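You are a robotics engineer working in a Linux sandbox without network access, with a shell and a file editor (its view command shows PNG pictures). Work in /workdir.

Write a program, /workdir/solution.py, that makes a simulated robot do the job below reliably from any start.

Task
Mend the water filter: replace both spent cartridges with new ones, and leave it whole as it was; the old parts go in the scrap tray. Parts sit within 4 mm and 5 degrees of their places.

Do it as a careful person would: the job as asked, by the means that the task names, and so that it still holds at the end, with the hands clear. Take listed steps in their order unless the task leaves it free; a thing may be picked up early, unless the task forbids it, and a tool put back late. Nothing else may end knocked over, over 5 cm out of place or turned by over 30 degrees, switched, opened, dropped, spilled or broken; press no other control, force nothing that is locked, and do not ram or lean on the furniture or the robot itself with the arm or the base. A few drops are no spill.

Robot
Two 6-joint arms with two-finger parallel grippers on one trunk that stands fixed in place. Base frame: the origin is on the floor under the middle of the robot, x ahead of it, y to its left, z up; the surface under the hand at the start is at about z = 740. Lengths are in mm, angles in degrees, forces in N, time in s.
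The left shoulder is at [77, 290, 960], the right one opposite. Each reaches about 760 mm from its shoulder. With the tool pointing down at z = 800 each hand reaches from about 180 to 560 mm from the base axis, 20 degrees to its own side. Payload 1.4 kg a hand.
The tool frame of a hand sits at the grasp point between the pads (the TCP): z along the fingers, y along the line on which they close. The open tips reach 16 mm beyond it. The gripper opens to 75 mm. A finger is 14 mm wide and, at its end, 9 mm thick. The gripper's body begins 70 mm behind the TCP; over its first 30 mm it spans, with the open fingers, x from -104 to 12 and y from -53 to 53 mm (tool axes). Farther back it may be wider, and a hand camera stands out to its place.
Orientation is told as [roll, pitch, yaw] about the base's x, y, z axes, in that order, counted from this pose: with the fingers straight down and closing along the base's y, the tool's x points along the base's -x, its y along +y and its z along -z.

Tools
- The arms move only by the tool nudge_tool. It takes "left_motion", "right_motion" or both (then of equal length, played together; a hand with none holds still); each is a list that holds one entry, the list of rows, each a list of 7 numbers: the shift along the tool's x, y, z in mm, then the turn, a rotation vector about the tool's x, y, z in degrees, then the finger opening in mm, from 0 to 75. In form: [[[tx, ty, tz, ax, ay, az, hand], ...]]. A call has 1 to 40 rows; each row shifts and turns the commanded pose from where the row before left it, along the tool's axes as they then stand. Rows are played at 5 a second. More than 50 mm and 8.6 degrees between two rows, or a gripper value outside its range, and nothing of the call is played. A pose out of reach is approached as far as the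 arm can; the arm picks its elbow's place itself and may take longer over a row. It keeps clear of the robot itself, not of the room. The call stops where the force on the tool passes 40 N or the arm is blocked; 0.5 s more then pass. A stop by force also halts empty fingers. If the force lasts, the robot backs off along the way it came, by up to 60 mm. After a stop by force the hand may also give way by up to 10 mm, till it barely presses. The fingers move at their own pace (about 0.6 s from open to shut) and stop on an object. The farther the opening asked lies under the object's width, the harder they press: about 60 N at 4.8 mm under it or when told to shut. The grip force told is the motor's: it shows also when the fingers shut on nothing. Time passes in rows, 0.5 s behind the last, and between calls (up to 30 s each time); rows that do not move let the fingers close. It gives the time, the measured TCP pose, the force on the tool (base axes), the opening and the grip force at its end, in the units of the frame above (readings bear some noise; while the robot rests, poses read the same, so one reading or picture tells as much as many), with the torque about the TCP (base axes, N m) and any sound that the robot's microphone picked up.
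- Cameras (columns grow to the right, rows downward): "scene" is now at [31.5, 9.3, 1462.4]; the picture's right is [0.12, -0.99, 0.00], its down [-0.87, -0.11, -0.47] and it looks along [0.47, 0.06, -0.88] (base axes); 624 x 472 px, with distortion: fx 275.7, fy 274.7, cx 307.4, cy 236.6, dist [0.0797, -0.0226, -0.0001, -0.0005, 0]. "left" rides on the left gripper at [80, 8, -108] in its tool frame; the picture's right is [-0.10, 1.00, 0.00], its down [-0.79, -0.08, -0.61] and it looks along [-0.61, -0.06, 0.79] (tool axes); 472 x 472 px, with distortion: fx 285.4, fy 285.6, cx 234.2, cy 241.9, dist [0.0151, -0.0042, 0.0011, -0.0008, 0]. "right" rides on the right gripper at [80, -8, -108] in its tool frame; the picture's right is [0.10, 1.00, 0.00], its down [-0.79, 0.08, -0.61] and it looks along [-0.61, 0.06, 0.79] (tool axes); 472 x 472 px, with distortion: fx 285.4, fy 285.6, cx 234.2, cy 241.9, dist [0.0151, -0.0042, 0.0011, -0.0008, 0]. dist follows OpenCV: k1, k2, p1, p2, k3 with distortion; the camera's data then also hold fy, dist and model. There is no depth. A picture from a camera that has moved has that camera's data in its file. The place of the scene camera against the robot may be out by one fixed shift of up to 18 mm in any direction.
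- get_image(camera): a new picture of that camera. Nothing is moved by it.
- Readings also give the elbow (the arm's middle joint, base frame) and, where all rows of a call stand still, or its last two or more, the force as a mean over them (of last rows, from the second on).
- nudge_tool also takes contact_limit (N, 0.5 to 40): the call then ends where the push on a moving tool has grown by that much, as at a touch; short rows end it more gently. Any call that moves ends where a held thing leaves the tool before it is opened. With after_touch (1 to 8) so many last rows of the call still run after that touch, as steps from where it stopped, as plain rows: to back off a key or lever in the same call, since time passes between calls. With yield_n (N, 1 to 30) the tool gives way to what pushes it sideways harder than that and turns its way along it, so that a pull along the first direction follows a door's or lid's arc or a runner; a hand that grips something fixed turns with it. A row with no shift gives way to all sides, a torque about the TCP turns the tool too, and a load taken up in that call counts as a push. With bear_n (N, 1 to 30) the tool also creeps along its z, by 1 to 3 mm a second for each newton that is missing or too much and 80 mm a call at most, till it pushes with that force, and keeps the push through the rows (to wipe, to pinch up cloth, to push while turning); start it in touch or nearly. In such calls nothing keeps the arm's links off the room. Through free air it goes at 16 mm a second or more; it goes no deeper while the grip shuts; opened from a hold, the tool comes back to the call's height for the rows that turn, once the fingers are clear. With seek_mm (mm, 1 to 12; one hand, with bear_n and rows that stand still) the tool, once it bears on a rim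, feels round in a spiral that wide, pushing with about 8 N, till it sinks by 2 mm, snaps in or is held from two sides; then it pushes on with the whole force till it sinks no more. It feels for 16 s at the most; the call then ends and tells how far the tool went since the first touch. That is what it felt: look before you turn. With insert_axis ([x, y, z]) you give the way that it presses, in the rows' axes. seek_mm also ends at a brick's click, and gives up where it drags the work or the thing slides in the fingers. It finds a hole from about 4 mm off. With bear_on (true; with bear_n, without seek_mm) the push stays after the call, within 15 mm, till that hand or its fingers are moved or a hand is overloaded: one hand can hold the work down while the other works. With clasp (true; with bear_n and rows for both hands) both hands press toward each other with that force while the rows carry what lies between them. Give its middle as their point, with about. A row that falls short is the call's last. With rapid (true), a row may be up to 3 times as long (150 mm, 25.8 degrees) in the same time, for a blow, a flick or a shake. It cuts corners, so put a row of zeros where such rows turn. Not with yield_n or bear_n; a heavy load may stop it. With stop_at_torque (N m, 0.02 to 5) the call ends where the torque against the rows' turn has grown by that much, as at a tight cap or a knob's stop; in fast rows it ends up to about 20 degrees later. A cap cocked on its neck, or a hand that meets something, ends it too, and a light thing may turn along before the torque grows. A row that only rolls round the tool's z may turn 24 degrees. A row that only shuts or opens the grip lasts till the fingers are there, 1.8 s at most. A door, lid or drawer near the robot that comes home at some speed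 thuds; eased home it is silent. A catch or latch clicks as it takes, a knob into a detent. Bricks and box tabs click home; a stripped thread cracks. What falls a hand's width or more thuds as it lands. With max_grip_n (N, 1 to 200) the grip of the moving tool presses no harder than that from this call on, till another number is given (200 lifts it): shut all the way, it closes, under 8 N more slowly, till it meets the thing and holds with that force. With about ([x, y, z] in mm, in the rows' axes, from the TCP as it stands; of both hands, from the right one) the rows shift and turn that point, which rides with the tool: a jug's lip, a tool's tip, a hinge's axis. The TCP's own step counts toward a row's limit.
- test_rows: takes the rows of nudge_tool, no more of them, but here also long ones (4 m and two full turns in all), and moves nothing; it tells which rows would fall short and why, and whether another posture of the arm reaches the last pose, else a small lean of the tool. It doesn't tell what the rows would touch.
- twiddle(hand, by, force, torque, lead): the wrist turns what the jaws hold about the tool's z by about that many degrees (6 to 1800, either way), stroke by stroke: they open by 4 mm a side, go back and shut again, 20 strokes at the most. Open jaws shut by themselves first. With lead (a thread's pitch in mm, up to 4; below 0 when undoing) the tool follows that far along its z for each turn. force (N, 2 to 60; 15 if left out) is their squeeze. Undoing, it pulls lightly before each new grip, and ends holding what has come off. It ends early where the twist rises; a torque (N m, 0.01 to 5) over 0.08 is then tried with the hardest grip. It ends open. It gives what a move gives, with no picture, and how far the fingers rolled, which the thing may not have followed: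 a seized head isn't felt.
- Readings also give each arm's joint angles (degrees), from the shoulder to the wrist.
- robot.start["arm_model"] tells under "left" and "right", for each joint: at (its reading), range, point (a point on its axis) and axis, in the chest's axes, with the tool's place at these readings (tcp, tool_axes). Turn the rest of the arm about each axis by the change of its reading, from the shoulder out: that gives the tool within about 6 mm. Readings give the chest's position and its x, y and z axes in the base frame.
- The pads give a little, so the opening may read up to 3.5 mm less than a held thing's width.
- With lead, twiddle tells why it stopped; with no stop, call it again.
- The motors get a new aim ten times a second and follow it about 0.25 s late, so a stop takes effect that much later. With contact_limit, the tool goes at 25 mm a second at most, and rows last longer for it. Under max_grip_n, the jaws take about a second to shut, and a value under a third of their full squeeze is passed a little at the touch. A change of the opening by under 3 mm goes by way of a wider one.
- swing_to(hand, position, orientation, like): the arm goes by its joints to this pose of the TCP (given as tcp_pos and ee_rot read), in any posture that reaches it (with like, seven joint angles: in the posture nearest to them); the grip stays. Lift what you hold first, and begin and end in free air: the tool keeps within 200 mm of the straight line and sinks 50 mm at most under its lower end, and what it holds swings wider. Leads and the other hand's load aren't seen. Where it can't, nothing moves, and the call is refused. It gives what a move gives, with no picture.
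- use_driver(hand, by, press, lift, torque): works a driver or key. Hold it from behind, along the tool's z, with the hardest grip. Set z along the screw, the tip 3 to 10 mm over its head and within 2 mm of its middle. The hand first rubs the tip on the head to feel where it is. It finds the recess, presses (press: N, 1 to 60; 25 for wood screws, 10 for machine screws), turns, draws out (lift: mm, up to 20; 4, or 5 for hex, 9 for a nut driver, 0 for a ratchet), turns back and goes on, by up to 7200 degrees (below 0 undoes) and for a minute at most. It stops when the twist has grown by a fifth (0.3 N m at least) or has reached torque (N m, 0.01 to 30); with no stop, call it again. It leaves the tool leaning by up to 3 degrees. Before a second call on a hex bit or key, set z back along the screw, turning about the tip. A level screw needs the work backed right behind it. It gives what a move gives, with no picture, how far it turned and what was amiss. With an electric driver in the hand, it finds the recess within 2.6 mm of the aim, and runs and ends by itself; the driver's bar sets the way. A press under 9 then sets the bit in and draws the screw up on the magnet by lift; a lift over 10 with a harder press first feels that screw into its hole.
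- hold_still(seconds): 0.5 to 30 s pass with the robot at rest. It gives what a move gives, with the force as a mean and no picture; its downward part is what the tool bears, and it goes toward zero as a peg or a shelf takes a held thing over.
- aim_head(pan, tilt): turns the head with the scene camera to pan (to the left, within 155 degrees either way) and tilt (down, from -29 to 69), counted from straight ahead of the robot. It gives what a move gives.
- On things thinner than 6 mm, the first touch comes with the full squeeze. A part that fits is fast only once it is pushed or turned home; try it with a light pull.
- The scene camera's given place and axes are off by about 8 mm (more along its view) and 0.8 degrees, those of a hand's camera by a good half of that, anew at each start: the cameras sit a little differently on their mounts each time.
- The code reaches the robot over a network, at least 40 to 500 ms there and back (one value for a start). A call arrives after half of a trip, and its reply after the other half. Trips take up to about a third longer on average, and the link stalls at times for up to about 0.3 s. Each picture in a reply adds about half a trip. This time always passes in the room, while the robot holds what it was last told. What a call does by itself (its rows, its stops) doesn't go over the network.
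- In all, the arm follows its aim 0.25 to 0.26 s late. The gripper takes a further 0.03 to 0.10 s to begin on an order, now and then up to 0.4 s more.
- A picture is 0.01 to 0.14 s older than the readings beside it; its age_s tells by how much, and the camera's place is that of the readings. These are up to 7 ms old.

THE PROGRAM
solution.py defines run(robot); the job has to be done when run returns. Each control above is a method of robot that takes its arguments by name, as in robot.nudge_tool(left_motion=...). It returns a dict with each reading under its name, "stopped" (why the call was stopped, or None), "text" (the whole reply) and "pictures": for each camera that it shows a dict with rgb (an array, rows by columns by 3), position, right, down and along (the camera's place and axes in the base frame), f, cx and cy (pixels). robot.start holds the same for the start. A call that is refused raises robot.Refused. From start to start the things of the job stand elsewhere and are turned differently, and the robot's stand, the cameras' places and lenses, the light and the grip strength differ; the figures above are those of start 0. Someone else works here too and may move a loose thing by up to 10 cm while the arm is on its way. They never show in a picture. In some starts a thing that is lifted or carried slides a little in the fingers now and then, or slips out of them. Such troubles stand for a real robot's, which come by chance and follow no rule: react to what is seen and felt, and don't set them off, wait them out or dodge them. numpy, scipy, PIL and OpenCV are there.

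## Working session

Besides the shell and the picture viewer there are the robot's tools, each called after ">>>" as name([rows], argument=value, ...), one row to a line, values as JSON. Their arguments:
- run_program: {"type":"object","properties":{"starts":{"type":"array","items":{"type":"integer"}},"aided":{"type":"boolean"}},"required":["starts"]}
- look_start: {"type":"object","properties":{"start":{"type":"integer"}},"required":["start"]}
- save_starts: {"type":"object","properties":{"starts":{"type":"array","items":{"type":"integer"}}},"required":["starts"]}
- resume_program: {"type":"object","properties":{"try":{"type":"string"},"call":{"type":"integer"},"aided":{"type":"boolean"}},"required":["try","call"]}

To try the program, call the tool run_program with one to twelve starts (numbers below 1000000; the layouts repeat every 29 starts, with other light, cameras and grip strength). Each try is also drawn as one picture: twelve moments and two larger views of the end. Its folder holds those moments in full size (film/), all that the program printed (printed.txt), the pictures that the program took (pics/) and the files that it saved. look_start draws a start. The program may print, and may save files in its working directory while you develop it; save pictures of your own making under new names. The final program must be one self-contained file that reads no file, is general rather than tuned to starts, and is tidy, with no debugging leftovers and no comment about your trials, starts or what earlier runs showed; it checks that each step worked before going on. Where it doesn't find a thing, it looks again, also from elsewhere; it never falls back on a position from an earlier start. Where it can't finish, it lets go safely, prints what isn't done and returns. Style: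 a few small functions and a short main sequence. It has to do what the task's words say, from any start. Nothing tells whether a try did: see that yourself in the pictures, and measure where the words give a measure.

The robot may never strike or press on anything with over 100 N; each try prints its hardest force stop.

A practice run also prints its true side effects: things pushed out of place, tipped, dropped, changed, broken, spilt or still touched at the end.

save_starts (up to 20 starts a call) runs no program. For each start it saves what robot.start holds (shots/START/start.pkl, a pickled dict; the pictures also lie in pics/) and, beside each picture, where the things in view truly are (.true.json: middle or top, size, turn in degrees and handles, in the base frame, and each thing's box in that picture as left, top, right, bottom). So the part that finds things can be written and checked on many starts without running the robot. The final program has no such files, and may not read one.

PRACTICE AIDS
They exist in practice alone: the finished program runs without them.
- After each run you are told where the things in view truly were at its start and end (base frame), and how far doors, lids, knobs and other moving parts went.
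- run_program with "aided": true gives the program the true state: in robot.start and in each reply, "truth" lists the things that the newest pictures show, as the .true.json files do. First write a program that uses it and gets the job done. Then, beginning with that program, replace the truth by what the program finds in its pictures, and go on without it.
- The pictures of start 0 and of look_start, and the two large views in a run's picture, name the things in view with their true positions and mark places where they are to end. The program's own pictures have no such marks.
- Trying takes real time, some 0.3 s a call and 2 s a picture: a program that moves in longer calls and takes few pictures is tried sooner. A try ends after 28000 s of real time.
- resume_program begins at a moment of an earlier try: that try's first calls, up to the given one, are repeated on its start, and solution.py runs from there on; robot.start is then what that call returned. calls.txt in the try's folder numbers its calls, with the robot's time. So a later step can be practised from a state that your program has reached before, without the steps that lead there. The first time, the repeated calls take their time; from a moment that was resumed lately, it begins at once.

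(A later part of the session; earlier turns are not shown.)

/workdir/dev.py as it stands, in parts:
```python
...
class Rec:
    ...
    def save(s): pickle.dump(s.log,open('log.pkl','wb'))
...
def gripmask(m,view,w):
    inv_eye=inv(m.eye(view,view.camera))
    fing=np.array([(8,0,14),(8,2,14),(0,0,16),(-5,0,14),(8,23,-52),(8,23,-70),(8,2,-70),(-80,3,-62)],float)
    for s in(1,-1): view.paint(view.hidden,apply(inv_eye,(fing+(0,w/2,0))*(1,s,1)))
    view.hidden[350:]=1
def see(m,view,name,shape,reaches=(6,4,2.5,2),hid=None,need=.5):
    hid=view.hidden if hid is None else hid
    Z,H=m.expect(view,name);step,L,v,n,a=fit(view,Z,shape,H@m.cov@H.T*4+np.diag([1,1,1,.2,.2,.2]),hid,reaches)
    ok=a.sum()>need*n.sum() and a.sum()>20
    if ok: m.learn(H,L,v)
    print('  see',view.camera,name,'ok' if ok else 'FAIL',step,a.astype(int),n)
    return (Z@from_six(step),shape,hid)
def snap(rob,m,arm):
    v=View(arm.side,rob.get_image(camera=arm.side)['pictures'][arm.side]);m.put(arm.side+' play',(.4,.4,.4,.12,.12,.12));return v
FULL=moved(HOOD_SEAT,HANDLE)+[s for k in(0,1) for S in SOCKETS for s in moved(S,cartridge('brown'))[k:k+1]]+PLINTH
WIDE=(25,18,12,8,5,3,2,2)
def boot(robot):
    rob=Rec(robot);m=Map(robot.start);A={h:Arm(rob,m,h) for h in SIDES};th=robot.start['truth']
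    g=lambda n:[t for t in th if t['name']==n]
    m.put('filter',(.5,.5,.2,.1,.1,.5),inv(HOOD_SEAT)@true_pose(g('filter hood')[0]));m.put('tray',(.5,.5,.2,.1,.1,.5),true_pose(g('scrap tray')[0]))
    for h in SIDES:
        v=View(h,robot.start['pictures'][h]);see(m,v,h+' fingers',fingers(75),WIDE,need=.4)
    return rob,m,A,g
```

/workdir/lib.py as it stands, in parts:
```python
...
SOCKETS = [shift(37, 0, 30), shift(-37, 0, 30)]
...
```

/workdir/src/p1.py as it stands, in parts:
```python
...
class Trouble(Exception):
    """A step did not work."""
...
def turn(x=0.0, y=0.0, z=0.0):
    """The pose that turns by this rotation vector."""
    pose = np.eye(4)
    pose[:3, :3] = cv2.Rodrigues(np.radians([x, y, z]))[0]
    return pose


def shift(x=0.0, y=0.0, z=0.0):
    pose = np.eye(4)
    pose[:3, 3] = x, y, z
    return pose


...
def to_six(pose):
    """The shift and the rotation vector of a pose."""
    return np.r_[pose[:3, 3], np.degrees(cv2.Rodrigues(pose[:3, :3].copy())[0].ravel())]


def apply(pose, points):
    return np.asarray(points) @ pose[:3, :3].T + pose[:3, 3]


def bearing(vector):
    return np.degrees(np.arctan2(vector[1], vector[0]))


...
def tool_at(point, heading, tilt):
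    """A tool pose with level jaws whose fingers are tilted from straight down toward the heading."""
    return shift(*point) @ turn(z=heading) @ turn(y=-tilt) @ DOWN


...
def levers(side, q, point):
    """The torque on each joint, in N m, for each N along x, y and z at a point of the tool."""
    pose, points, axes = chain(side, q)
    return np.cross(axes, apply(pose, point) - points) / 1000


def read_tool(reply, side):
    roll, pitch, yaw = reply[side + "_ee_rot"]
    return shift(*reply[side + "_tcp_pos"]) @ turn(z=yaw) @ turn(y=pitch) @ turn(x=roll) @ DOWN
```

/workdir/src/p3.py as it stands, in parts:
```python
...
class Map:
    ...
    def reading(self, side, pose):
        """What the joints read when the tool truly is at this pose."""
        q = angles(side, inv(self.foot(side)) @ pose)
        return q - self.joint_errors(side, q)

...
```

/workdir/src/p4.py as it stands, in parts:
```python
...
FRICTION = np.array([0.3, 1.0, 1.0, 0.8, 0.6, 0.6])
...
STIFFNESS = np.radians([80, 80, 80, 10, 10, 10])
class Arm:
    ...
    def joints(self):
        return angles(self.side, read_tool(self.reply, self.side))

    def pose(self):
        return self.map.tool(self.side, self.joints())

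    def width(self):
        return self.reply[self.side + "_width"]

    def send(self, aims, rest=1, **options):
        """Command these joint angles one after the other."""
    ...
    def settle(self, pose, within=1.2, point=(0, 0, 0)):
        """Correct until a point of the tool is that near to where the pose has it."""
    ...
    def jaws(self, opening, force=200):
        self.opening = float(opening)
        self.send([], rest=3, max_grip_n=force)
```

```bash
cd /workdir && cat src/p2.py src/p3.py src/p4.py
```

```text
# ------------------------------------------------------------------ shapes
# A shape is a list of convex solids, the nearer ones first: (corners, colour).

def lathe(*rings, x=0.0, count=40):
    around = (np.arange(count) + 0.5) * 2 * np.pi / count
    return np.vstack([np.c_[x + r * np.cos(around), r * np.sin(around), np.full(count, z)] for r, z in rings])


def slab(length, width, bottom, top, radius, x=0.0, taper=0.0):
    corners = lathe((radius - taper, bottom), (radius, top), count=16)
    corners[:, :2] += np.sign(corners[:, :2]) * (length / 2 - radius, width / 2 - radius) + (x, 0)
    return corners


def moved(pose, shape):
    return [(apply(pose, corners), colour) for corners, colour in shape]


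def cartridge(colour):
    """Cap and body, from the tip of the spigot up."""
    return [(lathe((21.6, 92.1), (21.6, 106.7), (19.3, 109)), "blue"), (lathe((21.6, 16.3), (21.6, 92.1)), colour)]


def fingers(opening):
    """The parts of the fingers whose outlines a hand's own camera sees."""
    tip = [(8, 0, 13.8), (8, 2.2, 13.8), (0.8, 0, 15.6), (0.8, 1.2, 15.6), (-5.2, 0, 13.7),
           (8, 7.2, -13.7), (8, 1, -13.7), (-21, 0.5, -2.2)]
    flank = [(8, 9.1, -17.7), (8, 22.8, -50.7), (8, 12, -50.7), (8, 4, -17.7)]
    return [((np.array(part) + (0, opening / 2, 0)) * (1, side, 1), "dark") for part in (tip, flank) for side in (1, -1)]


SOCKETS = [shift(37, 0, 30), shift(-37, 0, 30)]
HOOD_SEAT = shift(z=30)
HANDLE = [(slab(59, 13, 120.8, 138.2, 2), "dark")]
PLINTH = [(slab(127, 52, 30.2, 39.8, 2), "dark")]
TRAY = [(slab(141, 171, 0, 29, 13.5, taper=2.6), "red")]
HOLDER = [(slab(151, 71, 0, 5, 2), "dark")]

# ---------------------------------------------------------------- pictures

CONTRAST = {"blue": (-1, 0, 1), "red": (1, -1, 0), "brown": (1, 0, -1), "dark": (-0.33, -0.34, -0.33),
            "white": (0.33, 0.34, 0.33), "clear": (0.33, 0.34, 0.33)}


def camera_pose(picture):
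    pose = shift(*picture["position"])
    pose[:3, :3] = Rotation.from_matrix(np.c_[picture["right"], picture["down"], picture["along"]]).as_matrix()
    return pose


class View:
    """A picture with its colours scaled so that the table is about 1, 1, 1."""

    def __init__(self, camera, picture):
        self.camera, self.picture = camera, picture
        self.told = camera_pose(picture)
        self.focal = np.array([picture["f"], picture.get("fy", picture["f"])])
        self.centre = np.array([picture["cx"], picture["cy"]])
        self.dist = np.array(picture.get("dist", np.zeros(5)), float)
        rgb = picture["rgb"].astype(np.float32)
        light = rgb.mean(2)
        self.image = cv2.GaussianBlur(rgb / np.median(rgb[light >= np.percentile(light, 60)], 0), (0, 0), 0.7)
        self.hidden = np.zeros(light.shape, np.uint8)

    def project(self, points):
        """The pixels of points in the camera's frame."""
        flat = points[..., :2] / np.maximum(points[..., 2:], 5)
        square = np.minimum((flat ** 2).sum(-1, keepdims=True), 2.5)
        k1, k2, p1, p2 = self.dist[:4]
        skew = np.array([p2, p1])
        bent = flat * (1 + k1 * square + k2 * square ** 2 + 2 * (flat @ skew)[..., None]) + square * skew
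        return bent * self.focal + self.centre

    def ray(self, pixel):
        lens = np.array([[self.focal[0], 0, self.centre[0]], [0, self.focal[1], self.centre[1]], [0, 0, 1]])
        ray = np.r_[cv2.undistortPoints(np.array([[pixel]], float), lens, self.dist).ravel(), 1]
        return ray / norm(ray)

    def sample(self, image, pixels, outside=None):
        """The image's values at an n x m array of pixels."""
        border = cv2.BORDER_REPLICATE if outside is None else cv2.BORDER_CONSTANT
        return cv2.remap(image, pixels.astype(np.float32), None, cv2.INTER_LINEAR, borderMode=border, borderValue=outside or 0)

    def paint(self, mask, points):
        """Mark the outline of a convex solid, with a little rim, in a mask."""
        if points[:, 2].min() > 15:
            hull = cv2.convexHull(np.clip(self.project(points), -2000, 2000).round().astype(np.int32))
            cv2.fillConvexPoly(mask, hull, 1)
            cv2.polylines(mask, [hull], True, 1, 5)


def outline(view, pose, shape, hidden):
    """The visible outline of a shape posed in the camera's frame: points on it, normals and their solids."""
    hidden, found = hidden.copy(), [(np.zeros((0, 3)), np.zeros((0, 2)), np.zeros(0, int))]
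    for index, (corners, colour) in enumerate(shape):
        points = apply(pose, corners)
        if points[:, 2].min() < 15:
            continue
        flat = points[:, :2] / points[:, 2:] * view.focal
        ring = cv2.convexHull(flat.astype(np.float32), returnPoints=False).ravel()
        ring = np.r_[ring, ring[0]]
        length = np.r_[0, np.cumsum(norm(np.diff(flat[ring], axis=0), axis=1))]
        along = np.arange(1, length[-1], max(3, length[-1] / 250))
        edge = np.searchsorted(length, along) - 1
        first, second = ring[edge], ring[edge + 1]
        part = (along - length[edge]) / (length[edge + 1] - length[edge])
        part = part * points[first, 2] / (part * points[first, 2] + (1 - part) * points[second, 2])
        spots = corners[first] + (corners[second] - corners[first]) * part[:, None]
        normals = (flat[second] - flat[first])[:, ::-1] * (1, -1)
        free = view.sample(hidden, view.project(apply(pose, spots))[None], outside=1)[0] == 0
        found.append((spots[free], normals[free] / norm(normals[free], axis=1)[:, None], np.full(free.sum(), index)))
        if colour != "clear":
            view.paint(hidden, points)
    return [np.concatenate(column) for column in zip(*found)]


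def edges(view, pixels, normals, colours, reach):
    """How far out along each normal the picture's edge of that colour lies, and how plain it is (0 to 1)."""
    steps = np.arange(-reach - 1, reach + 1.01, 0.5)
    profile = view.sample(view.image, pixels[:, None] + normals[:, None] * steps[:, None])
    profile = np.einsum("nsc,nc->ns", profile, np.array([CONTRAST[colour] for colour in colours]))
    slope = profile[:, :-2] - profile[:, 2:]
    slope = np.where(np.isin(colours, ("white", "clear"))[:, None], np.abs(slope), slope)
    before, here, after, steps = slope[:, :-2], slope[:, 1:-1], slope[:, 2:], steps[2:-2]
    peaks = np.where((here >= before) & (here > after), here, 0)
    best = np.arange(len(pixels)), np.argmax(peaks * np.exp(-0.7 * (steps / reach) ** 2), 1)
    bend = np.minimum(before[best] - 2 * here[best] + after[best], -1e-6)
    offsets = steps[best[1]] + np.clip(0.25 * (before[best] - after[best]) / bend, -0.5, 0.5)
    return offsets, np.clip((peaks[best] - 0.008) / 0.025, 0, 1)


def fit(view, guess, shape, doubt, hidden, reaches=(6, 4, 2.5, 2)):
    """Snap a shape onto the picture's edges, from a guess with the covariance doubt.

    Gives the step from the guess, what the picture alone says of that step (information
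    matrix and vector), and for each solid how many outline points showed and how many agree.
    """
    step, firm = np.zeros(6), inv(doubt + np.eye(6) * 1e-4)
    for reach in reaches:
        pose = guess @ from_six(step)
        spots, normals, solids = outline(view, pose, shape, hidden)
        if len(spots) < 12:
            return step, np.zeros((6, 6)), np.zeros(6), np.zeros(len(shape)), np.zeros(len(shape))
        pixels = view.project(apply(pose, spots))
        offsets, plain = edges(view, pixels, normals, [shape[k][1] for k in solids], reach)
        tried = [view.project(apply(guess @ from_six(step + small), spots)) for small in np.eye(6) * 0.1]
        slopes = ((np.array(tried) - pixels) * normals).sum(-1).T * 10
        target = offsets + slopes @ step
        for width in (reach, 0.3 * reach, 0.3 * reach, 0.3 * reach):
            weights = plain / (1 + ((target - slopes @ step) / width) ** 2) / (0.5 * reach) ** 2
            information, vector = (slopes.T * weights) @ slopes, (slopes.T * weights) @ target
            step = np.linalg.solve(information + firm, vector)
    agree = (np.abs(target - slopes @ step) < 1) & (plain > 0.3)
    return step, information, vector, np.bincount(solids, minlength=len(shape)), np.bincount(solids, agree, len(shape))


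# --------------------------------------------------------------------- map

class Map:
    """A Kalman filter over six numbers for each name: the errors of the arms and cameras, the poses of things."""

    def __init__(self, start):
        self.first, self.slot, self.carrier, self.mount = {}, {}, {}, {}
        self.mean, self.cov = np.zeros(0), np.zeros((0, 0))
        self.put("scene", (12, 12, 15, 0.8, 0.8, 0.8))
        for side in SIDES:
            self.mount[side] = inv(read_tool(start, side)) @ camera_pose(start["pictures"][side])
            self.put(side + " camera", (3.5, 3.5, 6, 0.3, 0.3, 0.3))
            self.put(side + " foot", (5, 5, 3, 0.25, 0.25, 0.3), turn(y=-0.85))
            self.put(side + " joints", (0.4, 0.5, 0.6, 2, 2.5, 2))
            self.put(side + " sag", (0.01, 1, 1.5, 2.5, 4, 2), mean=(0, 0.3, 0.5, 2, 6, 0))
            self.put(side + " play", np.zeros(6))
            self.put(side + " fingers", np.zeros(6), carrier=side)

    def put(self, name, spread, pose=np.eye(4), carrier=None, mean=0):
        """Begin anew with a name; the pose of a carried thing counts from the tool."""
        if name not in self.slot:
            self.slot[name] = np.arange(6) + len(self.mean)
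            self.mean, self.cov = np.pad(self.mean, (0, 6)), np.pad(self.cov, (0, 6))
        slot = self.slot[name]
        self.first[name], self.carrier[name], self.mean[slot] = pose, carrier, mean
        self.cov[slot], self.cov[:, slot] = 0, 0
        self.loosen(name, spread)

    def loosen(self, name, spread):
        self.cov[self.slot[name], self.slot[name]] += np.square(spread)

    def pose(self, name):
        return self.first[name] @ from_six(self.mean[self.slot[name]])

    def foot(self, side):
        return shift(*shoulder(side)) @ self.pose(side + " foot") @ shift(*-shoulder(side))

    def joint_errors(self, side, q):
        droop = -levers(side, q, (-35, 0, -95))[:, 2]
        return self.mean[self.slot[side + " joints"]] + self.mean[self.slot[side + " sag"]] * droop

    def tool(self, side, q):
        """Where the tool truly is when the joints read q."""
        return self.foot(side) @ chain(side, q + self.joint_errors(side, q))[0]

    def reading(self, side, pose):
        """What the joints read when the tool truly is at this pose."""
        q = angles(side, inv(self.foot(side)) @ pose)
        return q - self.joint_errors(side, q)

    def eye(self, view, carrier=None):
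        """The pose of a view's camera: in the room, or from the tool that carries it."""
        side = view.camera
        if side == "scene":
            return view.told @ self.pose("scene")
        mount = self.mount[side] @ self.pose(side + " camera")
        if carrier:
            return mount
        return self.tool(side, angles(side, view.told @ inv(self.mount[side]))) @ self.pose(side + " play") @ mount

    def expect(self, view, name):
        """The pose of a thing in a view, and how it changes with each number of the map."""
        def seen():
            return inv(self.eye(view, self.carrier[name])) @ self.pose(name)

        pose, slopes = seen(), np.zeros((6, len(self.mean)))
        for key in self.slot:
            if key == name or key.startswith(view.camera):
                for index in self.slot[key]:
                    self.mean[index] += 0.05
                    slopes[:, index] = to_six(inv(pose) @ seen()) / 0.05
                    self.mean[index] -= 0.05
        return pose, slopes

    def learn(self, slopes, information, vector):
        """Take in a fit; it is never trusted beyond the small errors of the shapes."""
        soften = inv(np.eye(6) + information * np.square([0.25, 0.25, 0.25, 0.15, 0.15, 0.15]))
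        gain = self.cov @ slopes.T @ inv(np.eye(6) + soften @ information @ slopes @ self.cov @ slopes.T) @ soften
        self.mean = self.mean + gain @ vector
        self.cov = self.cov - gain @ information @ slopes @ self.cov
        self.cov = (self.cov + self.cov.T) / 2


# -------------------------------------------------------------------- arms

FRICTION = np.array([0.3, 1.0, 1.0, 0.8, 0.6, 0.6])
FINE = np.array([0.1, 0.12, 0.15, 0.25, 0.25, 0.3])
STIFFNESS = np.radians([80, 80, 80, 10, 10, 10])


class Arm:
    """Moves a tool to true poses. Each joint's command leads its aim by what friction and load hold back."""

    def __init__(self, robot, world_map, side):
        self.robot, self.map, self.side = robot, world_map, side
        self.reply, self.opening = robot.start, 75.0
        self.command, self.lead = read_tool(robot.start, side), np.zeros(6)

    def joints(self):
        return angles(self.side, read_tool(self.reply, self.side))

    def pose(self):
        return self.map.tool(self.side, self.joints())

    def width(self):
        return self.reply[self.side + "_width"]

    def send(self, aims, rest=1, **options):
        """Command these joint angles one after the other."""
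        rows = []
        for q in aims:
            for pose in between(self.command, chain(self.side, q)[0], 48, 8.4):
                rows.append([*to_six(inv(self.command) @ pose).tolist(), self.opening])
                self.command = pose
        rows += [[0.0] * 6 + [self.opening]] * rest
        for k in range(0, len(rows), 40):
            self.reply = self.robot.nudge_tool(**{self.side + "_motion": [rows[k:k + 40]]}, **options)

    def move(self, *poses, step=35.0):
        """Go in straight lines through these poses."""
        q, aims = self.joints(), []
        for start, end in zip((self.pose(),) + poses, poses):
            for pose in between(start, end, step):
                goal = self.map.reading(self.side, pose)
                going = np.abs(goal - q) > FINE
                self.lead, q = np.where(going, np.sign(goal - q) * FRICTION, self.lead), np.where(going, goal, q)
                aims.append(goal + self.lead)
        self.send(aims)

    def settle(self, pose, within=1.2, point=(0, 0, 0)):
        """Correct until a point of the tool is that near to where the pose has it."""
        goal = self.map.reading(self.side, pose)
        for _ in range(8):
            miss = inv(pose) @ self.pose()
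            if norm(apply(miss, point) - point) < within and norm(to_six(miss)[3:]) < 0.6 * within:
                break
            error = goal - self.joints()
            push = np.where(error * self.lead > 0, np.abs(self.lead) + 0.8 * np.abs(error), 0)
            self.lead = np.where(np.abs(error) > FINE * within * 0.8, np.sign(error) * np.maximum(push, 0.7 * FRICTION), self.lead)
            self.send([goal + self.lead])

    def jaws(self, opening, force=200):
        self.opening = float(opening)
        self.send([], rest=3, max_grip_n=force)
```

```bash
cd /workdir && cat dev.py solution.py build.sh mont.py
```

```text
import sys;sys.path.insert(0,'/workdir')
from lib import *
import pickle
np.set_printoptions(precision=1,suppress=True,linewidth=200)
class Rec:
    def __init__(s,robot,verbose=True): s.r=robot;s.start=robot.start;s.Refused=robot.Refused;s.log=[('start',{},robot.start)];s.truth={};s.verbose=verbose
    def __getattr__(s,n):
        def f(**k):
            r=getattr(s.r,n)(**k);s.log.append((n,k,r))
            ex={a:b for a,b in r.items() if a not in s.start and 'allow' not in a and 'mean' not in a and a not in('taken','truth')}
            if (r['stopped'] or ex) and s.verbose: print('   !!',len(s.log)-1,r['stopped'],ex)
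            return r
        return f
    def save(s): pickle.dump(s.log,open('log.pkl','wb'))
def true_pose(t):
    n=t['name'];c=np.array(t['centre'])
    if n.endswith('cartridge'): return shift(*c-[0,0,54.5])
    if n=='filter hood': return shift(*c-[0,0,69.5])@turn(z=t['yaw'])
    return shift(c[0],c[1],740)@turn(z=t['yaw'])
def draw(view,items,scale=2):
    im=cv2.resize(view.picture['rgb'][...,::-1],None,fx=scale,fy=scale,interpolation=cv2.INTER_CUBIC)
    for pose,shape,hid in items:
        sp,n,so=outline(view,pose,shape,hid)
        if not len(sp): continue
        px=view.project(apply(pose,sp));off,w=edges(view,px,n,[shape[k][1] for k in so],2)
        for q,o,ww in zip(px,off,w): cv2.circle(im,tuple(((q+.5)*scale*16-8).astype(int)),12,(0,255,0) if ww>.3 and abs(o)<1 else (0,0,255),-1,cv2.LINE_AA,4)
    return im
def gripmask(m,view,w):
    inv_eye=inv(m.eye(view,view.camera))
    fing=np.array([(8,0,14),(8,2,14),(0,0,16),(-5,0,14),(8,23,-52),(8,23,-70),(8,2,-70),(-80,3,-62)],float)
    for s in(1,-1): view.paint(view.hidden,apply(inv_eye,(fing+(0,w/2,0))*(1,s,1)))
    view.hidden[350:]=1
def see(m,view,name,shape,reaches=(6,4,2.5,2),hid=None,need=.5):
    hid=view.hidden if hid is None else hid
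    Z,H=m.expect(view,name);step,L,v,n,a=fit(view,Z,shape,H@m.cov@H.T*4+np.diag([1,1,1,.2,.2,.2]),hid,reaches)
    ok=a.sum()>need*n.sum() and a.sum()>20
    if ok: m.learn(H,L,v)
    print('  see',view.camera,name,'ok' if ok else 'FAIL',step,a.astype(int),n)
    return (Z@from_six(step),shape,hid)
def snap(rob,m,arm):
    v=View(arm.side,rob.get_image(camera=arm.side)['pictures'][arm.side]);m.put(arm.side+' play',(.4,.4,.4,.12,.12,.12));return v
FULL=moved(HOOD_SEAT,HANDLE)+[s for k in(0,1) for S in SOCKETS for s in moved(S,cartridge('brown'))[k:k+1]]+PLINTH
WIDE=(25,18,12,8,5,3,2,2)
def boot(robot):
    rob=Rec(robot);m=Map(robot.start);A={h:Arm(rob,m,h) for h in SIDES};th=robot.start['truth']
    g=lambda n:[t for t in th if t['name']==n]
    m.put('filter',(.5,.5,.2,.1,.1,.5),inv(HOOD_SEAT)@true_pose(g('filter hood')[0]));m.put('tray',(.5,.5,.2,.1,.1,.5),true_pose(g('scrap tray')[0]))
    for h in SIDES:
        v=View(h,robot.start['pictures'][h]);see(m,v,h+' fingers',fingers(75),WIDE,need=.4)
    return rob,m,A,g
import sys;sys.path.insert(0,'/workdir')
from dev import *
def run(robot):
  rob,m,A,g=boot(robot);L,R=A['left'],A['right']
  try:
    L.move(tool_at([280,330,1010],0,15));F=m.pose('filter');c=F[:3,3];az=bearing(F[:3,1])
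    def look(a,shape=FULL,re=(6,4,2.5,2)):
        v=snap(rob,m,a);gripmask(m,v,a.width());see(m,v,'filter',shape,re);return v
    for d,a,t in(([-90,-100,260],30,10),([-70,0,250],-10,15),([-30,0,230],az,30)):
        R.move(tool_at(c+d,a,t));look(R,re=WIDE)
    F=m.pose('filter');G=tool_at(apply(F,[0,0,165]),az,32)@shift(z=-7)
    R.move(shift(z=30)@G);R.settle(shift(z=30)@G);look(R)
    R.move(G,step=10);R.settle(G);look(R);R.jaws(0);print('width',R.width(),R.reply['right_finger_force'],to_six(inv(G)@R.pose()));look(R)
    for z in(5,15,40,80,125):
        R.move(shift(z=z)@G,step=10);print(z,to_six(inv(shift(z=z)@G)@R.pose()),R.reply['right_wrist_force'],R.width());snap(rob,m,R)
    snap(rob,m,L);rob.get_image(camera='scene')
    t=m.pose('tray')[:3,3];P=tool_at([t[0]-20,t[1]-170,740+135],-15,32)@shift(z=-7)
    R.move(shift(z=150)@P);snap(rob,m,R);R.move(shift(z=10)@P);R.settle(shift(z=10)@P);snap(rob,m,R);R.move(shift(z=-4)@P,step=5);snap(rob,m,R)
    print(to_six(inv(P)@R.pose()),R.reply['right_wrist_force']);R.jaws(75);snap(rob,m,R);R.move(shift(-20,0,50)@P);snap(rob,m,R);R.move(shift(-40,0,100)@P@turn(y=-25));snap(rob,m,R)
    R.move(tool_at(c+[-80,-30,240],0,15));look(R,FULL[1:])
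  finally: rob.save()
cat src/p[0-9]*.py > lib.py
import sys,cv2,numpy as np
def mont(files,out,cols=3,scale=1.0,crop=None,labels=None):
    ims=[]
    for i,f in enumerate(files):
        im=cv2.imread(f) if isinstance(f,str) else f.copy()
        if crop: im=im[crop[1]:crop[3],crop[0]:crop[2]]
        im=cv2.resize(im,None,fx=scale,fy=scale,interpolation=cv2.INTER_CUBIC if scale>=1 else cv2.INTER_AREA)
        lab=labels[i] if labels else (f[-28:] if isinstance(f,str) else str(i))
        cv2.putText(im,lab,(3,14),0,0.45,(0,255,255),1)
        ims.append(im)
    h=max(i.shape[0] for i in ims); w=max(i.shape[1] for i in ims)
    rows=(len(ims)+cols-1)//cols
    M=np.zeros((rows*h,cols*w,3),np.uint8)
    for k,im in enumerate(ims):
        M[k//cols*h:k//cols*h+im.shape[0],k%cols*w:k%cols*w+im.shape[1]]=im
    cv2.imwrite(out,M)
if __name__=='__main__':
    mont(sys.argv[4:],sys.argv[1],int(sys.argv[2]),float(sys.argv[3]))
```

>>> run_program(starts=[9], aided=true)

```text
start 9: the program ran to its end; ended at 55 s after 56 calls; force stops 1, the hardest at 40 N; side effects: filter scrap was pushed out of place; picture: runs/007_start9/film.png
truly, at the start (base frame, mm): water filter middle [447.0, -35.0, 828.0], turned -87.0 degrees; filter hood middle [450.0, -14.0, 839.0], turned -87.0 degrees; fresh cartridge middle [385.0, 252.0, 794.0], turned 60.0 degrees; fresh cartridge middle [382.0, 172.0, 794.0], turned 141.0 degrees; spent cartridge middle [448.0, 23.0, 825.0], turned -87.0 degrees; spent cartridge middle [452.0, -51.0, 825.0], turned -87.0 degrees; filter scrap top [435.0, -240.0, 744.0], turned -90.0 degrees; scrap tray middle [435.0, -240.0, 755.0], turned -90.0 degrees; cartridge holder middle [470.0, 200.0, 751.0], turned -90.0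 degrees; filter leaflet middle [649.0, 31.0, 873.0], turned -88.0 degrees
truly, at the end (base frame, mm): water filter middle [444.0, -127.0, 828.0], turned -78.0 degrees; filter hood middle [282.0, -364.0, 770.0], turned -73.0 degrees; fresh cartridge middle [385.0, 252.0, 794.0], turned 60.0 degrees; fresh cartridge middle [382.0, 172.0, 794.0], turned 141.0 degrees; spent cartridge middle [435.0, -68.0, 825.0], turned -78.0 degrees; spent cartridge middle [451.0, -140.0, 825.0], turned -78.0 degrees; filter scrap top [483.0, -350.0, 744.0], turned -89.0 degrees; filter leaflet middle [649.0, 31.0, 873.0], turned -88.0 degrees; cartridge holder middle [470.0, 200.0, 751.0], turned -90.0 degrees; scrap tray middle [483.0, -350.0, 755.0], turned -89.0 degrees
  see left left fingers ok [ 2.2 -4.1 -5.6  0.8 -0.2 -0.2] [39 39 36 37] [55 57 83 84]
  see right right fingers ok [-1.9 -0.3  6.7 -0.3 -0.3  0.2] [36 37 29 29] [51 51 68 69]
  see right filter ok [ 2.6  3.9  2.2  1.  -1.1  1.4] [47 36 12 36 30 32] [47 37 12 36 31 52]
  see right filter ok [ 3.   1.7  1.8  0.6 -0.3 -0.8] [59 33 38 41 41 58] [60 39 42 41 41 62]
  see right filter ok [-3.7  3.6  2.1  0.8  0.5  0.3] [76 48 48 62 62 81] [78 56 53 63 62 92]
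  see right filter ok [ 3.2 -2.4 -2.  -0.4 -0.  -0.3] [93 67 63 53 65 23] [97 73 69 57 67 26]
  see right filter ok [-0.2 -1.  -0.1 -0.2  0.3 -0.1] [100  67  68  88  81  41] [103  76  72  92  89  75]
width 59.3 52.9 [-1.3 -0.   0.   0.  -0.1  0.2]
  see right filter ok [ 0.5 -1.4 -0.1 -0.2  0.1 -0.2] [77 69 67 89 82 42] [78 76 72 92 90 68]
5 [ 1.3 -0.5  3.6  0.2  0.   0.2] [-1.5, -0.8, -2.6] 59.3
15 [ 2.3 -0.2  5.5  0.4  0.3  0.1] [-1.8, -1.5, -4.9] 59.3
40 [ 6.3 -1.1  8.9  0.7  1.  -0.1] [-0.1, -0.6, -5.2] 59.3
80 [ 4.6 -1.1  5.3  0.6  0.9  0. ] [-5.7, -6.4, -5.2] 59.3
125 [ 4.6 -2.1  3.6  0.4  1.  -0.6] [-9.0, -8.0, -7.7] 59.3
   !! 37 stopped in row 5 (right hand): the force on the tool passed its limit at 40 N (the readings are from after the stop); the commanded pose is now the measured one {'stops so far': '1, the hardest at 40 N', 'stopped in row 5 (right hand)': 'the force on the tool passed its limit at 40 N (the readings are from after the stop); the commanded pose is now the measured one'}
   !! 38 None {'stops so far': '1, the hardest at 40 N'}
   !! 39 None {'stops so far': '1, the hardest at 40 N'}
   !! 40 None {'stops so far': '1, the hardest at 40 N'}
   !! 41 None {'stops so far': '1, the hardest at 40 N'}
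   !! 42 None {'stops so far': '1, the hardest at 40 N'}
   !! 43 None {'stops so far': '1, the hardest at 40 N'}
   !! 44 None {'stops so far': '1, the hardest at 40 N'}
   !! 45 None {'stops so far': '1, the hardest at 40 N'}
   !! 47 None {'stops so far': '1, the hardest at 40 N'}
[ -3.1   0.2 -35.6   0.1   3.7   0.5] [2.2, -0.1, 8.6]
   !! 49 None {'stops so far': '1, the hardest at 40 N'}
   !! 51 None {'stops so far': '1, the hardest at 40 N'}
   !! 53 None {'stops so far': '1, the hardest at 40 N'}
   !! 55 None {'stops so far': '1, the hardest at 40 N'}
  see right filter FAIL [ 0.3 -1.1 -0.5 -0.1  0.  -0. ] [3 0 0 0 2] [45 44 34 35 54]
```

View /workdir/runs/007_start9/film.png

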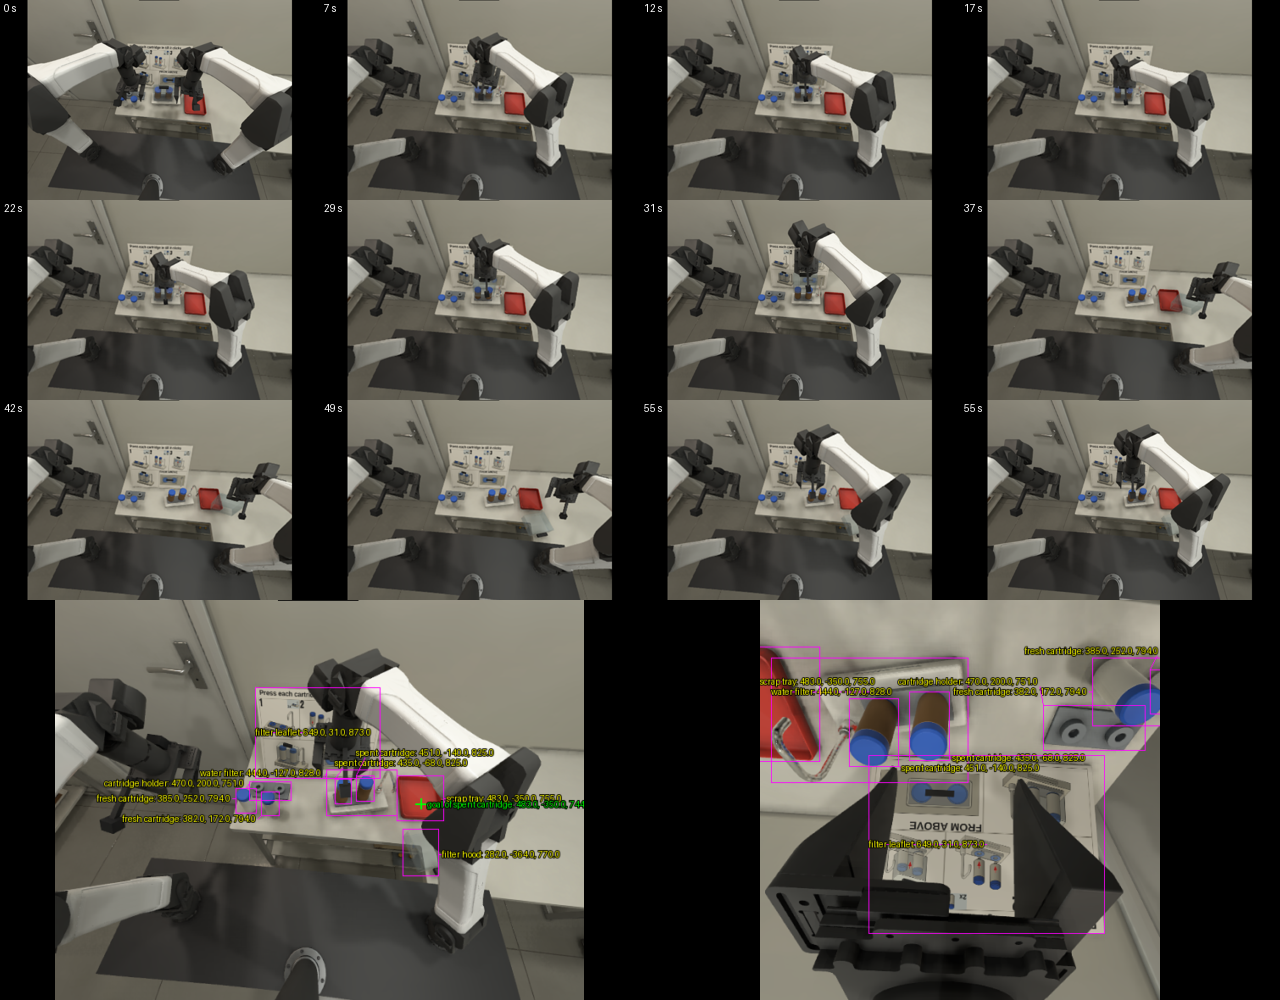

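```bash
cd /workdir/runs/007_start9 && ls pics film && cat calls.txt | cut -c1-150
```

```text
film:
00_0s.png
01_7s.png
02_12s.png
03_17s.png
04_22s.png
05_29s.png
06_31s.png
07_37s.png
08_42s.png
09_49s.png
10_55s.png
11_55s.png

pics:
000_left.json
000_left.png
000_right.json
000_right.png
000_scene.json
000_scene.png
003_right.json
003_right.png
006_right.json
006_right.png
008_right.json
008_right.png
013_right.json
013_right.png
023_right.json
023_right.png
026_right.json
026_right.png
028_right.json
028_right.png
030_right.json
030_right.png
032_right.json
032_right.png
035_right.json
035_right.png
037_right.json
037_right.png
038_left.json
038_left.png
039_scene.json
039_scene.png
041_right.json
041_right.png
053_right.json
053_right.png
055_right.json
055_right.png
058_right.json
058_right.png
060_right.json
060_right.png
062_right.json
062_right.png
065_right.json
065_right.png
1 2.1 s nudge_tool
2 4.1 s nudge_tool
3 4.2 s get_image
4 6.5 s nudge_tool
5 6.5 s get_image
6 8.4 s nudge_tool
7 8.4 s get_image
8 9.8 s nudge_tool
9 10.8 s nudge_tool
10 11.7 s nudge_tool
11 11.8 s get_image
12 13.5 s nudge_tool
13 14.4 s nudge_tool
14 15.4 s nudge_tool
15 16.4 s nudge_tool
16 17.3 s nudge_tool
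17 18.3 s nudge_tool
18 19.3 s nudge_tool
19 20.4 s nudge_tool
20 20.4 s get_image
21 22.4 s nudge_tool
22 22.5 s get_image
23 23.6 s nudge_tool
24 23.6 s get_image
25 24.8 s nudge_tool
26 24.9 s get_image
27 26.5 s nudge_tool
28 26.6 s get_image
29 28.6 s nudge_tool
30 28.6 s get_image
31 30.7 s nudge_tool
32 30.7 s get_image
33 30.8 s get_image
34 31.0 s get_image
35 34.2 s nudge_tool
36 34.2 s get_image
37 35.9 s nudge_tool
38 36.9 s nudge_tool
39 37.8 s nudge_tool
40 38.8 s nudge_tool
41 39.9 s nudge_tool
42 41.1 s nudge_tool
43 42.0 s nudge_tool
44 43.0 s nudge_tool
45 44.2 s nudge_tool
46 44.2 s get_image
47 46.4 s nudge_tool
48 46.5 s get_image
49 48.8 s nudge_tool
50 48.8 s get_image
51 50.1 s nudge_tool
52 50.2 s get_image
53 52.0 s nudge_tool
54 52.0 s get_image
55 55.3 s nudge_tool
56 55.4 s get_image
```

```bash
cd /workdir && P=runs/007_start9/pics; python mont.py v/a.png 4 0.85 $P/013_right.png $P/023_right.png $P/026_right.png $P/028_right.png $P/030_right.png $P/032_right.png $P/035_right.png $P/037_right.png $P/041_right.png $P/053_right.png $P/058_right.png $P/038_left.png
```

```text
(no output)
```

View /workdir/v/a.png

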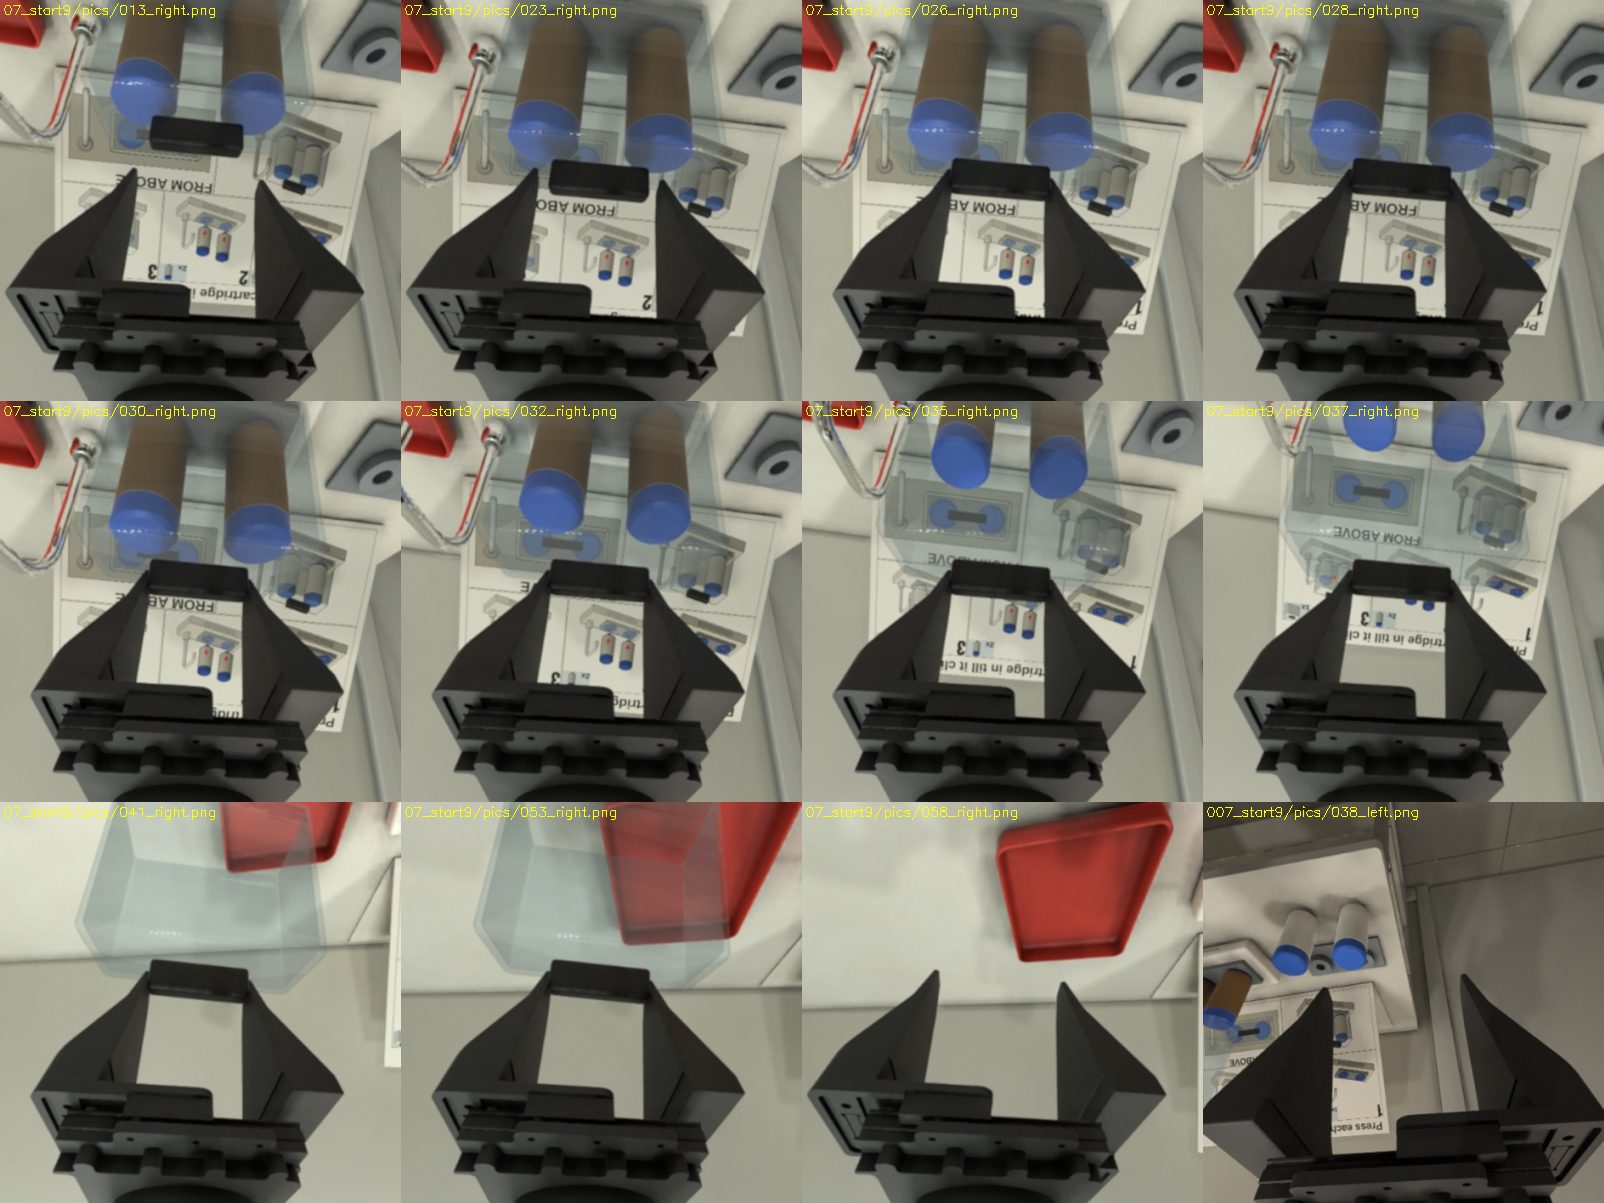

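```bash
cd /workdir
python - <<'E'
s=open('src/p4.py').read()
s=s.replace("""**options)

    def move""","""**options)
            if self.reply["stopped"] or "out of reach" in self.reply["text"]:
                self.command, self.lead = read_tool(self.reply, self.side), np.zeros(6)
                raise Trouble(f"the {self.side} arm did not get through")

    def move""")
open('src/p4.py','w').write(s)
s=open('dev.py').read()
s=s.replace("not in('taken','truth')","not in('taken','truth','stops so far')")
open('dev.py','w').write(s)
E
sh build.sh
cat > solution.py <<'E'
import sys;sys.path.insert(0,'/workdir')
from dev import *
def run(robot):
  rob,m,A,g=boot(robot);L,R=A['left'],A['right']
  try:
    L.move(tool_at([280,330,1010],0,15));F=m.pose('filter');c=F[:3,3];az=bearing(F[:3,1])
    def look(a,shape=FULL,re=(6,4,2.5,2)):
        v=snap(rob,m,a);gripmask(m,v,a.width());see(m,v,'filter',shape,re);return v
    for d,a,t in(([-90,-100,260],30,10),([-70,0,250],-10,15),([-30,0,230],az,30)):
        R.move(tool_at(c+d,a,t));look(R,re=WIDE)
    F=m.pose('filter');G=tool_at(apply(F,[0,0,165]),az,32)@shift(z=-7)
    R.move(shift(z=30)@G);R.settle(shift(z=30)@G);look(R)
    R.move(G,step=10);R.settle(G);R.jaws(0)
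    R.move(shift(z=165)@G,step=10);snap(rob,m,R)
    t=m.pose('tray')[:3,3];P=tool_at([t[0]-20,t[1]-180,740+135],-15,32)@shift(z=-7)
    R.move(shift(z=195)@P);R.move(shift(z=10)@P);R.settle(shift(z=10)@P);snap(rob,m,R);R.move(shift(z=-4)@P,step=5)
    print(to_six(inv(P)@R.pose()),R.reply['right_wrist_force']);R.jaws(75);snap(rob,m,R);R.move(shift(-20,0,50)@P);snap(rob,m,R);R.move(shift(-40,0,100)@P@turn(y=-25));snap(rob,m,R)
    R.move(tool_at(c+[-80,-30,240],0,15));look(R,FULL[1:])
    for k in(0,1):
      F=m.pose('filter');G=tool_at(apply(F@SOCKETS[k],[0,0,92]),az,25)@shift(x=2)
      R.opening=62;R.move(shift(z=45)@G);R.settle(shift(z=45)@G);snap(rob,m,R);R.move(G,step=10);R.settle(G);snap(rob,m,R);R.jaws(0);print('width',R.width(),R.reply['right_finger_force']);snap(rob,m,R)
      q0=R.joints();P0=R.pose();lev=levers('right',q0,(0,0,0))
      for f in(2,4,6,8,10,13,16,20,25,30):
        if k==0: R.send([q0+np.sign(lev[:,2])*FRICTION*0+lev[:,2]*f/STIFFNESS])
        else: R.send([m.reading('right',shift(z=2*f)@P0)])
        d=R.pose()[:3,3]-P0[:3,3];print(f,d,to_six(inv(P0)@R.pose())[3:],R.reply['right_wrist_force'],R.reply['right_torque'])
        if f in(8,16,30):snap(rob,m,R)
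        if d[2]>25:break
      snap(rob,m,R);rob.get_image(camera='scene')
      R.move(shift(z=50)@G,shift(z=165)@G,step=15);snap(rob,m,R)
      P=tool_at([t[0]+15,t[1]+(35 if k else -35),744+92+3],0,25)
      R.move(shift(z=190)@P,P);snap(rob,m,R);R.jaws(62);R.move(shift(z=150)@P)
    for d,a,t in(([-90,-100,260],30,10),([-70,0,200],-10,15),([-30,0,130],az,10),([-30,37,100],az,-10),([-30,-37,100],az,10)):
        R.move(tool_at(c+d,a,t));snap(rob,m,R)
  finally: rob.save()
E
```

```text
(no output)
```

>>> run_program(starts=[9], aided=true)

```text
start 9: the program crashed; ended at 114 s after 107 calls; force stops 0; side effects: none; picture: runs/008_start9/film.png
truly, at the start (base frame, mm): water filter middle [447.0, -35.0, 828.0], turned -87.0 degrees; filter hood middle [450.0, -14.0, 839.0], turned -87.0 degrees; fresh cartridge middle [385.0, 252.0, 794.0], turned 60.0 degrees; fresh cartridge middle [382.0, 172.0, 794.0], turned 141.0 degrees; spent cartridge middle [448.0, 23.0, 825.0], turned -87.0 degrees; spent cartridge middle [452.0, -51.0, 825.0], turned -87.0 degrees; filter scrap top [435.0, -240.0, 744.0], turned -90.0 degrees; scrap tray middle [435.0, -240.0, 755.0], turned -90.0 degrees; cartridge holder middle [470.0, 200.0, 751.0], turned -90.0 degrees; filter leaflet middle [649.0, 31.0, 873.0], turned -88.0 degrees
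truly, at the end (base frame, mm): water filter middle [447.0, -35.0, 828.0], turned -87.0 degrees; filter hood middle [413.0, -422.0, 809.0], turned -105.0 degrees; fresh cartridge middle [385.0, 252.0, 794.0], turned 60.0 degrees; fresh cartridge middle [382.0, 172.0, 794.0], turned 141.0 degrees; spent cartridge middle [448.0, -206.0, 798.0], turned -90.0 degrees; spent cartridge middle [448.0, -276.0, 798.0], turned -90.0 degrees; filter scrap top [435.0, -240.0, 744.0], turned -90.0 degrees; cartridge holder middle [470.0, 200.0, 751.0], turned -90.0 degrees; filter leaflet middle [649.0, 31.0, 873.0], turned -88.0 degrees; scrap tray middle [435.0, -240.0, 755.0], turned -90.0 degrees
-0.9] [60 33 39 41 41 59] [60 39 42 41 41 63]
  see right filter ok [-3.3  2.9  2.4  0.7  0.6  0.2] [75 49 49 62 62 79] [78 56 54 64 62 91]
  see right filter ok [ 3.7 -2.2 -2.3 -0.5 -0.1 -0.4] [93 63 63 54 68 24] [96 71 68 58 69 28]
[ 4.7  0.3  2.4 -0.1  0.5  0.2] [-1.4, 0.6, 4.2]
  see right filter ok [ 1.5 -3.5 -1.6 -0.4 -0.2 -0.1] [48 41 42 44 55] [49 43 42 44 63]
width 42.9 52.8
2 [-0.   0.5  0.5] [-0.  -0.1 -0.1] [-1.6, -0.8, -0.8] [-0.02, -0.11, -0.04]
4 [-0.   0.8  0.9] [-0.  -0.1 -0.1] [-2.7, -1.6, -3.8] [0.03, -0.1, 0.0]
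6 [0.5 0.3 1.2] [-0.1 -0.2 -0. ] [-2.2, -0.4, -4.5] [0.02, -0.08, -0.01]
8 [0.7 0.4 1.5] [-0.1 -0.2 -0. ] [0.8, -0.5, -6.6] [0.0, 0.0, -0.06]
10 [0.6 1.  1.8] [-0.1 -0.3 -0. ] [-0.5, -0.9, -8.8] [0.05, -0.02, -0.01]
13 [1.1 0.8 2.2] [-0.2 -0.4  0.1] [-2.8, -1.9, -10.7] [0.03, 0.03, -0.04]
16 [1.6 0.7 3.1] [-0.1 -0.5  0.2] [-2.2, -0.3, -12.0] [0.0, 0.06, -0.01]
   !! 64 None {'heard': 'pop'}
20 [18.5 10.6 40.2] [-2.8 -6.4  1.6] [0.4, -0.1, -4.7] [-0.03, 0.16, -0.01]
width 43.0 53.0
2 [-0.7  0.6 -0.5] [ 0.1  0.1 -0.1] [0.4, 0.2, -0.5] [0.0, -0.05, -0.01]
4 [-0.7  0.6 -0.4] [ 0.1  0.1 -0.1] [-2.6, -3.4, -0.2] [0.06, -0.18, 0.03]
6 [-0.4  0.3 -0.2] [ 0.1  0.1 -0.1] [-2.9, -3.7, -1.9] [0.04, -0.22, 0.0]
8 [-0.6  0.4 -0.1] [ 0.1  0.1 -0.1] [-6.0, -7.3, -5.0] [0.11, -0.3, 0.07]
10 [-0.4  0.6  1. ] [ 0.1  0.3 -0.2] [-6.0, -6.8, -6.2] [0.14, -0.27, 0.08]
   !! 88 None {'heard': 'pop'}
13 [-0.4  0.7 11. ] [ 0.4  0.5 -0.3] [-1.4, -1.1, -3.7] [0.02, 0.01, -0.02]
16 [-3.1 -2.4 14.1] [ 1.1  1.3 -0.5] [-2.4, -2.5, -3.1] [0.09, -0.13, -0.01]
20 [-3.6 -3.4 21.3] [ 1.4  1.7 -0.5] [-1.9, -0.8, -3.1] [-0.02, -0.07, 0.02]
25 [-3.5 -2.7 29.9] [ 1.3  1.7 -0.6] [-1.5, -0.9, -3.9] [0.01, -0.08, 0.0]
   !! 107 None {'right hand out of reach, approached as far as the arm can': 'row 4 (row 4: joint 4 at its end (1 is at the shoulder); short by 7.0 mm and 3.0 degrees)'}
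Traceback (most recent call last):
  File "solution.py", line 34, in run
    R.move(tool_at(c+d,a,t));snap(rob,m,R)
    ~~~~~~^^^^^^^^^^^^^^^^^^
  File "/workdir/lib.py", line 410, in move
    self.send(aims)
    ~~~~~~~~~^^^^^^
  File "/workdir/lib.py", line 399, in send
    raise Trouble(f"the {self.side} arm did not get through")
lib.Trouble: the right arm did not get through
```

```bash
cd /workdir && P=runs/008_start9/pics; ls $P | grep png | tr '\n' ' '; python mont.py v/a.png 5 0.68 $(ls $P/*_right.png | tail -n +6 | head -20);  python mont.py v/b.png 4 0.85 $(ls $P/*_right.png | tail -n 8)
```

```text
000_left.png 000_right.png 000_scene.png 003_right.png 006_right.png 008_right.png 015_right.png 030_right.png 043_right.png 047_right.png 049_right.png 051_right.png 054_right.png 058_right.png 062_right.png 064_right.png 070_right.png 074_right.png 076_right.png 078_scene.png 080_right.png 083_right.png 089_right.png 093_right.png 096_right.png 101_right.png 106_right.png 109_right.png 110_scene.png 112_right.png 115_right.png 119_right.png 122_right.png 124_right.png 
```

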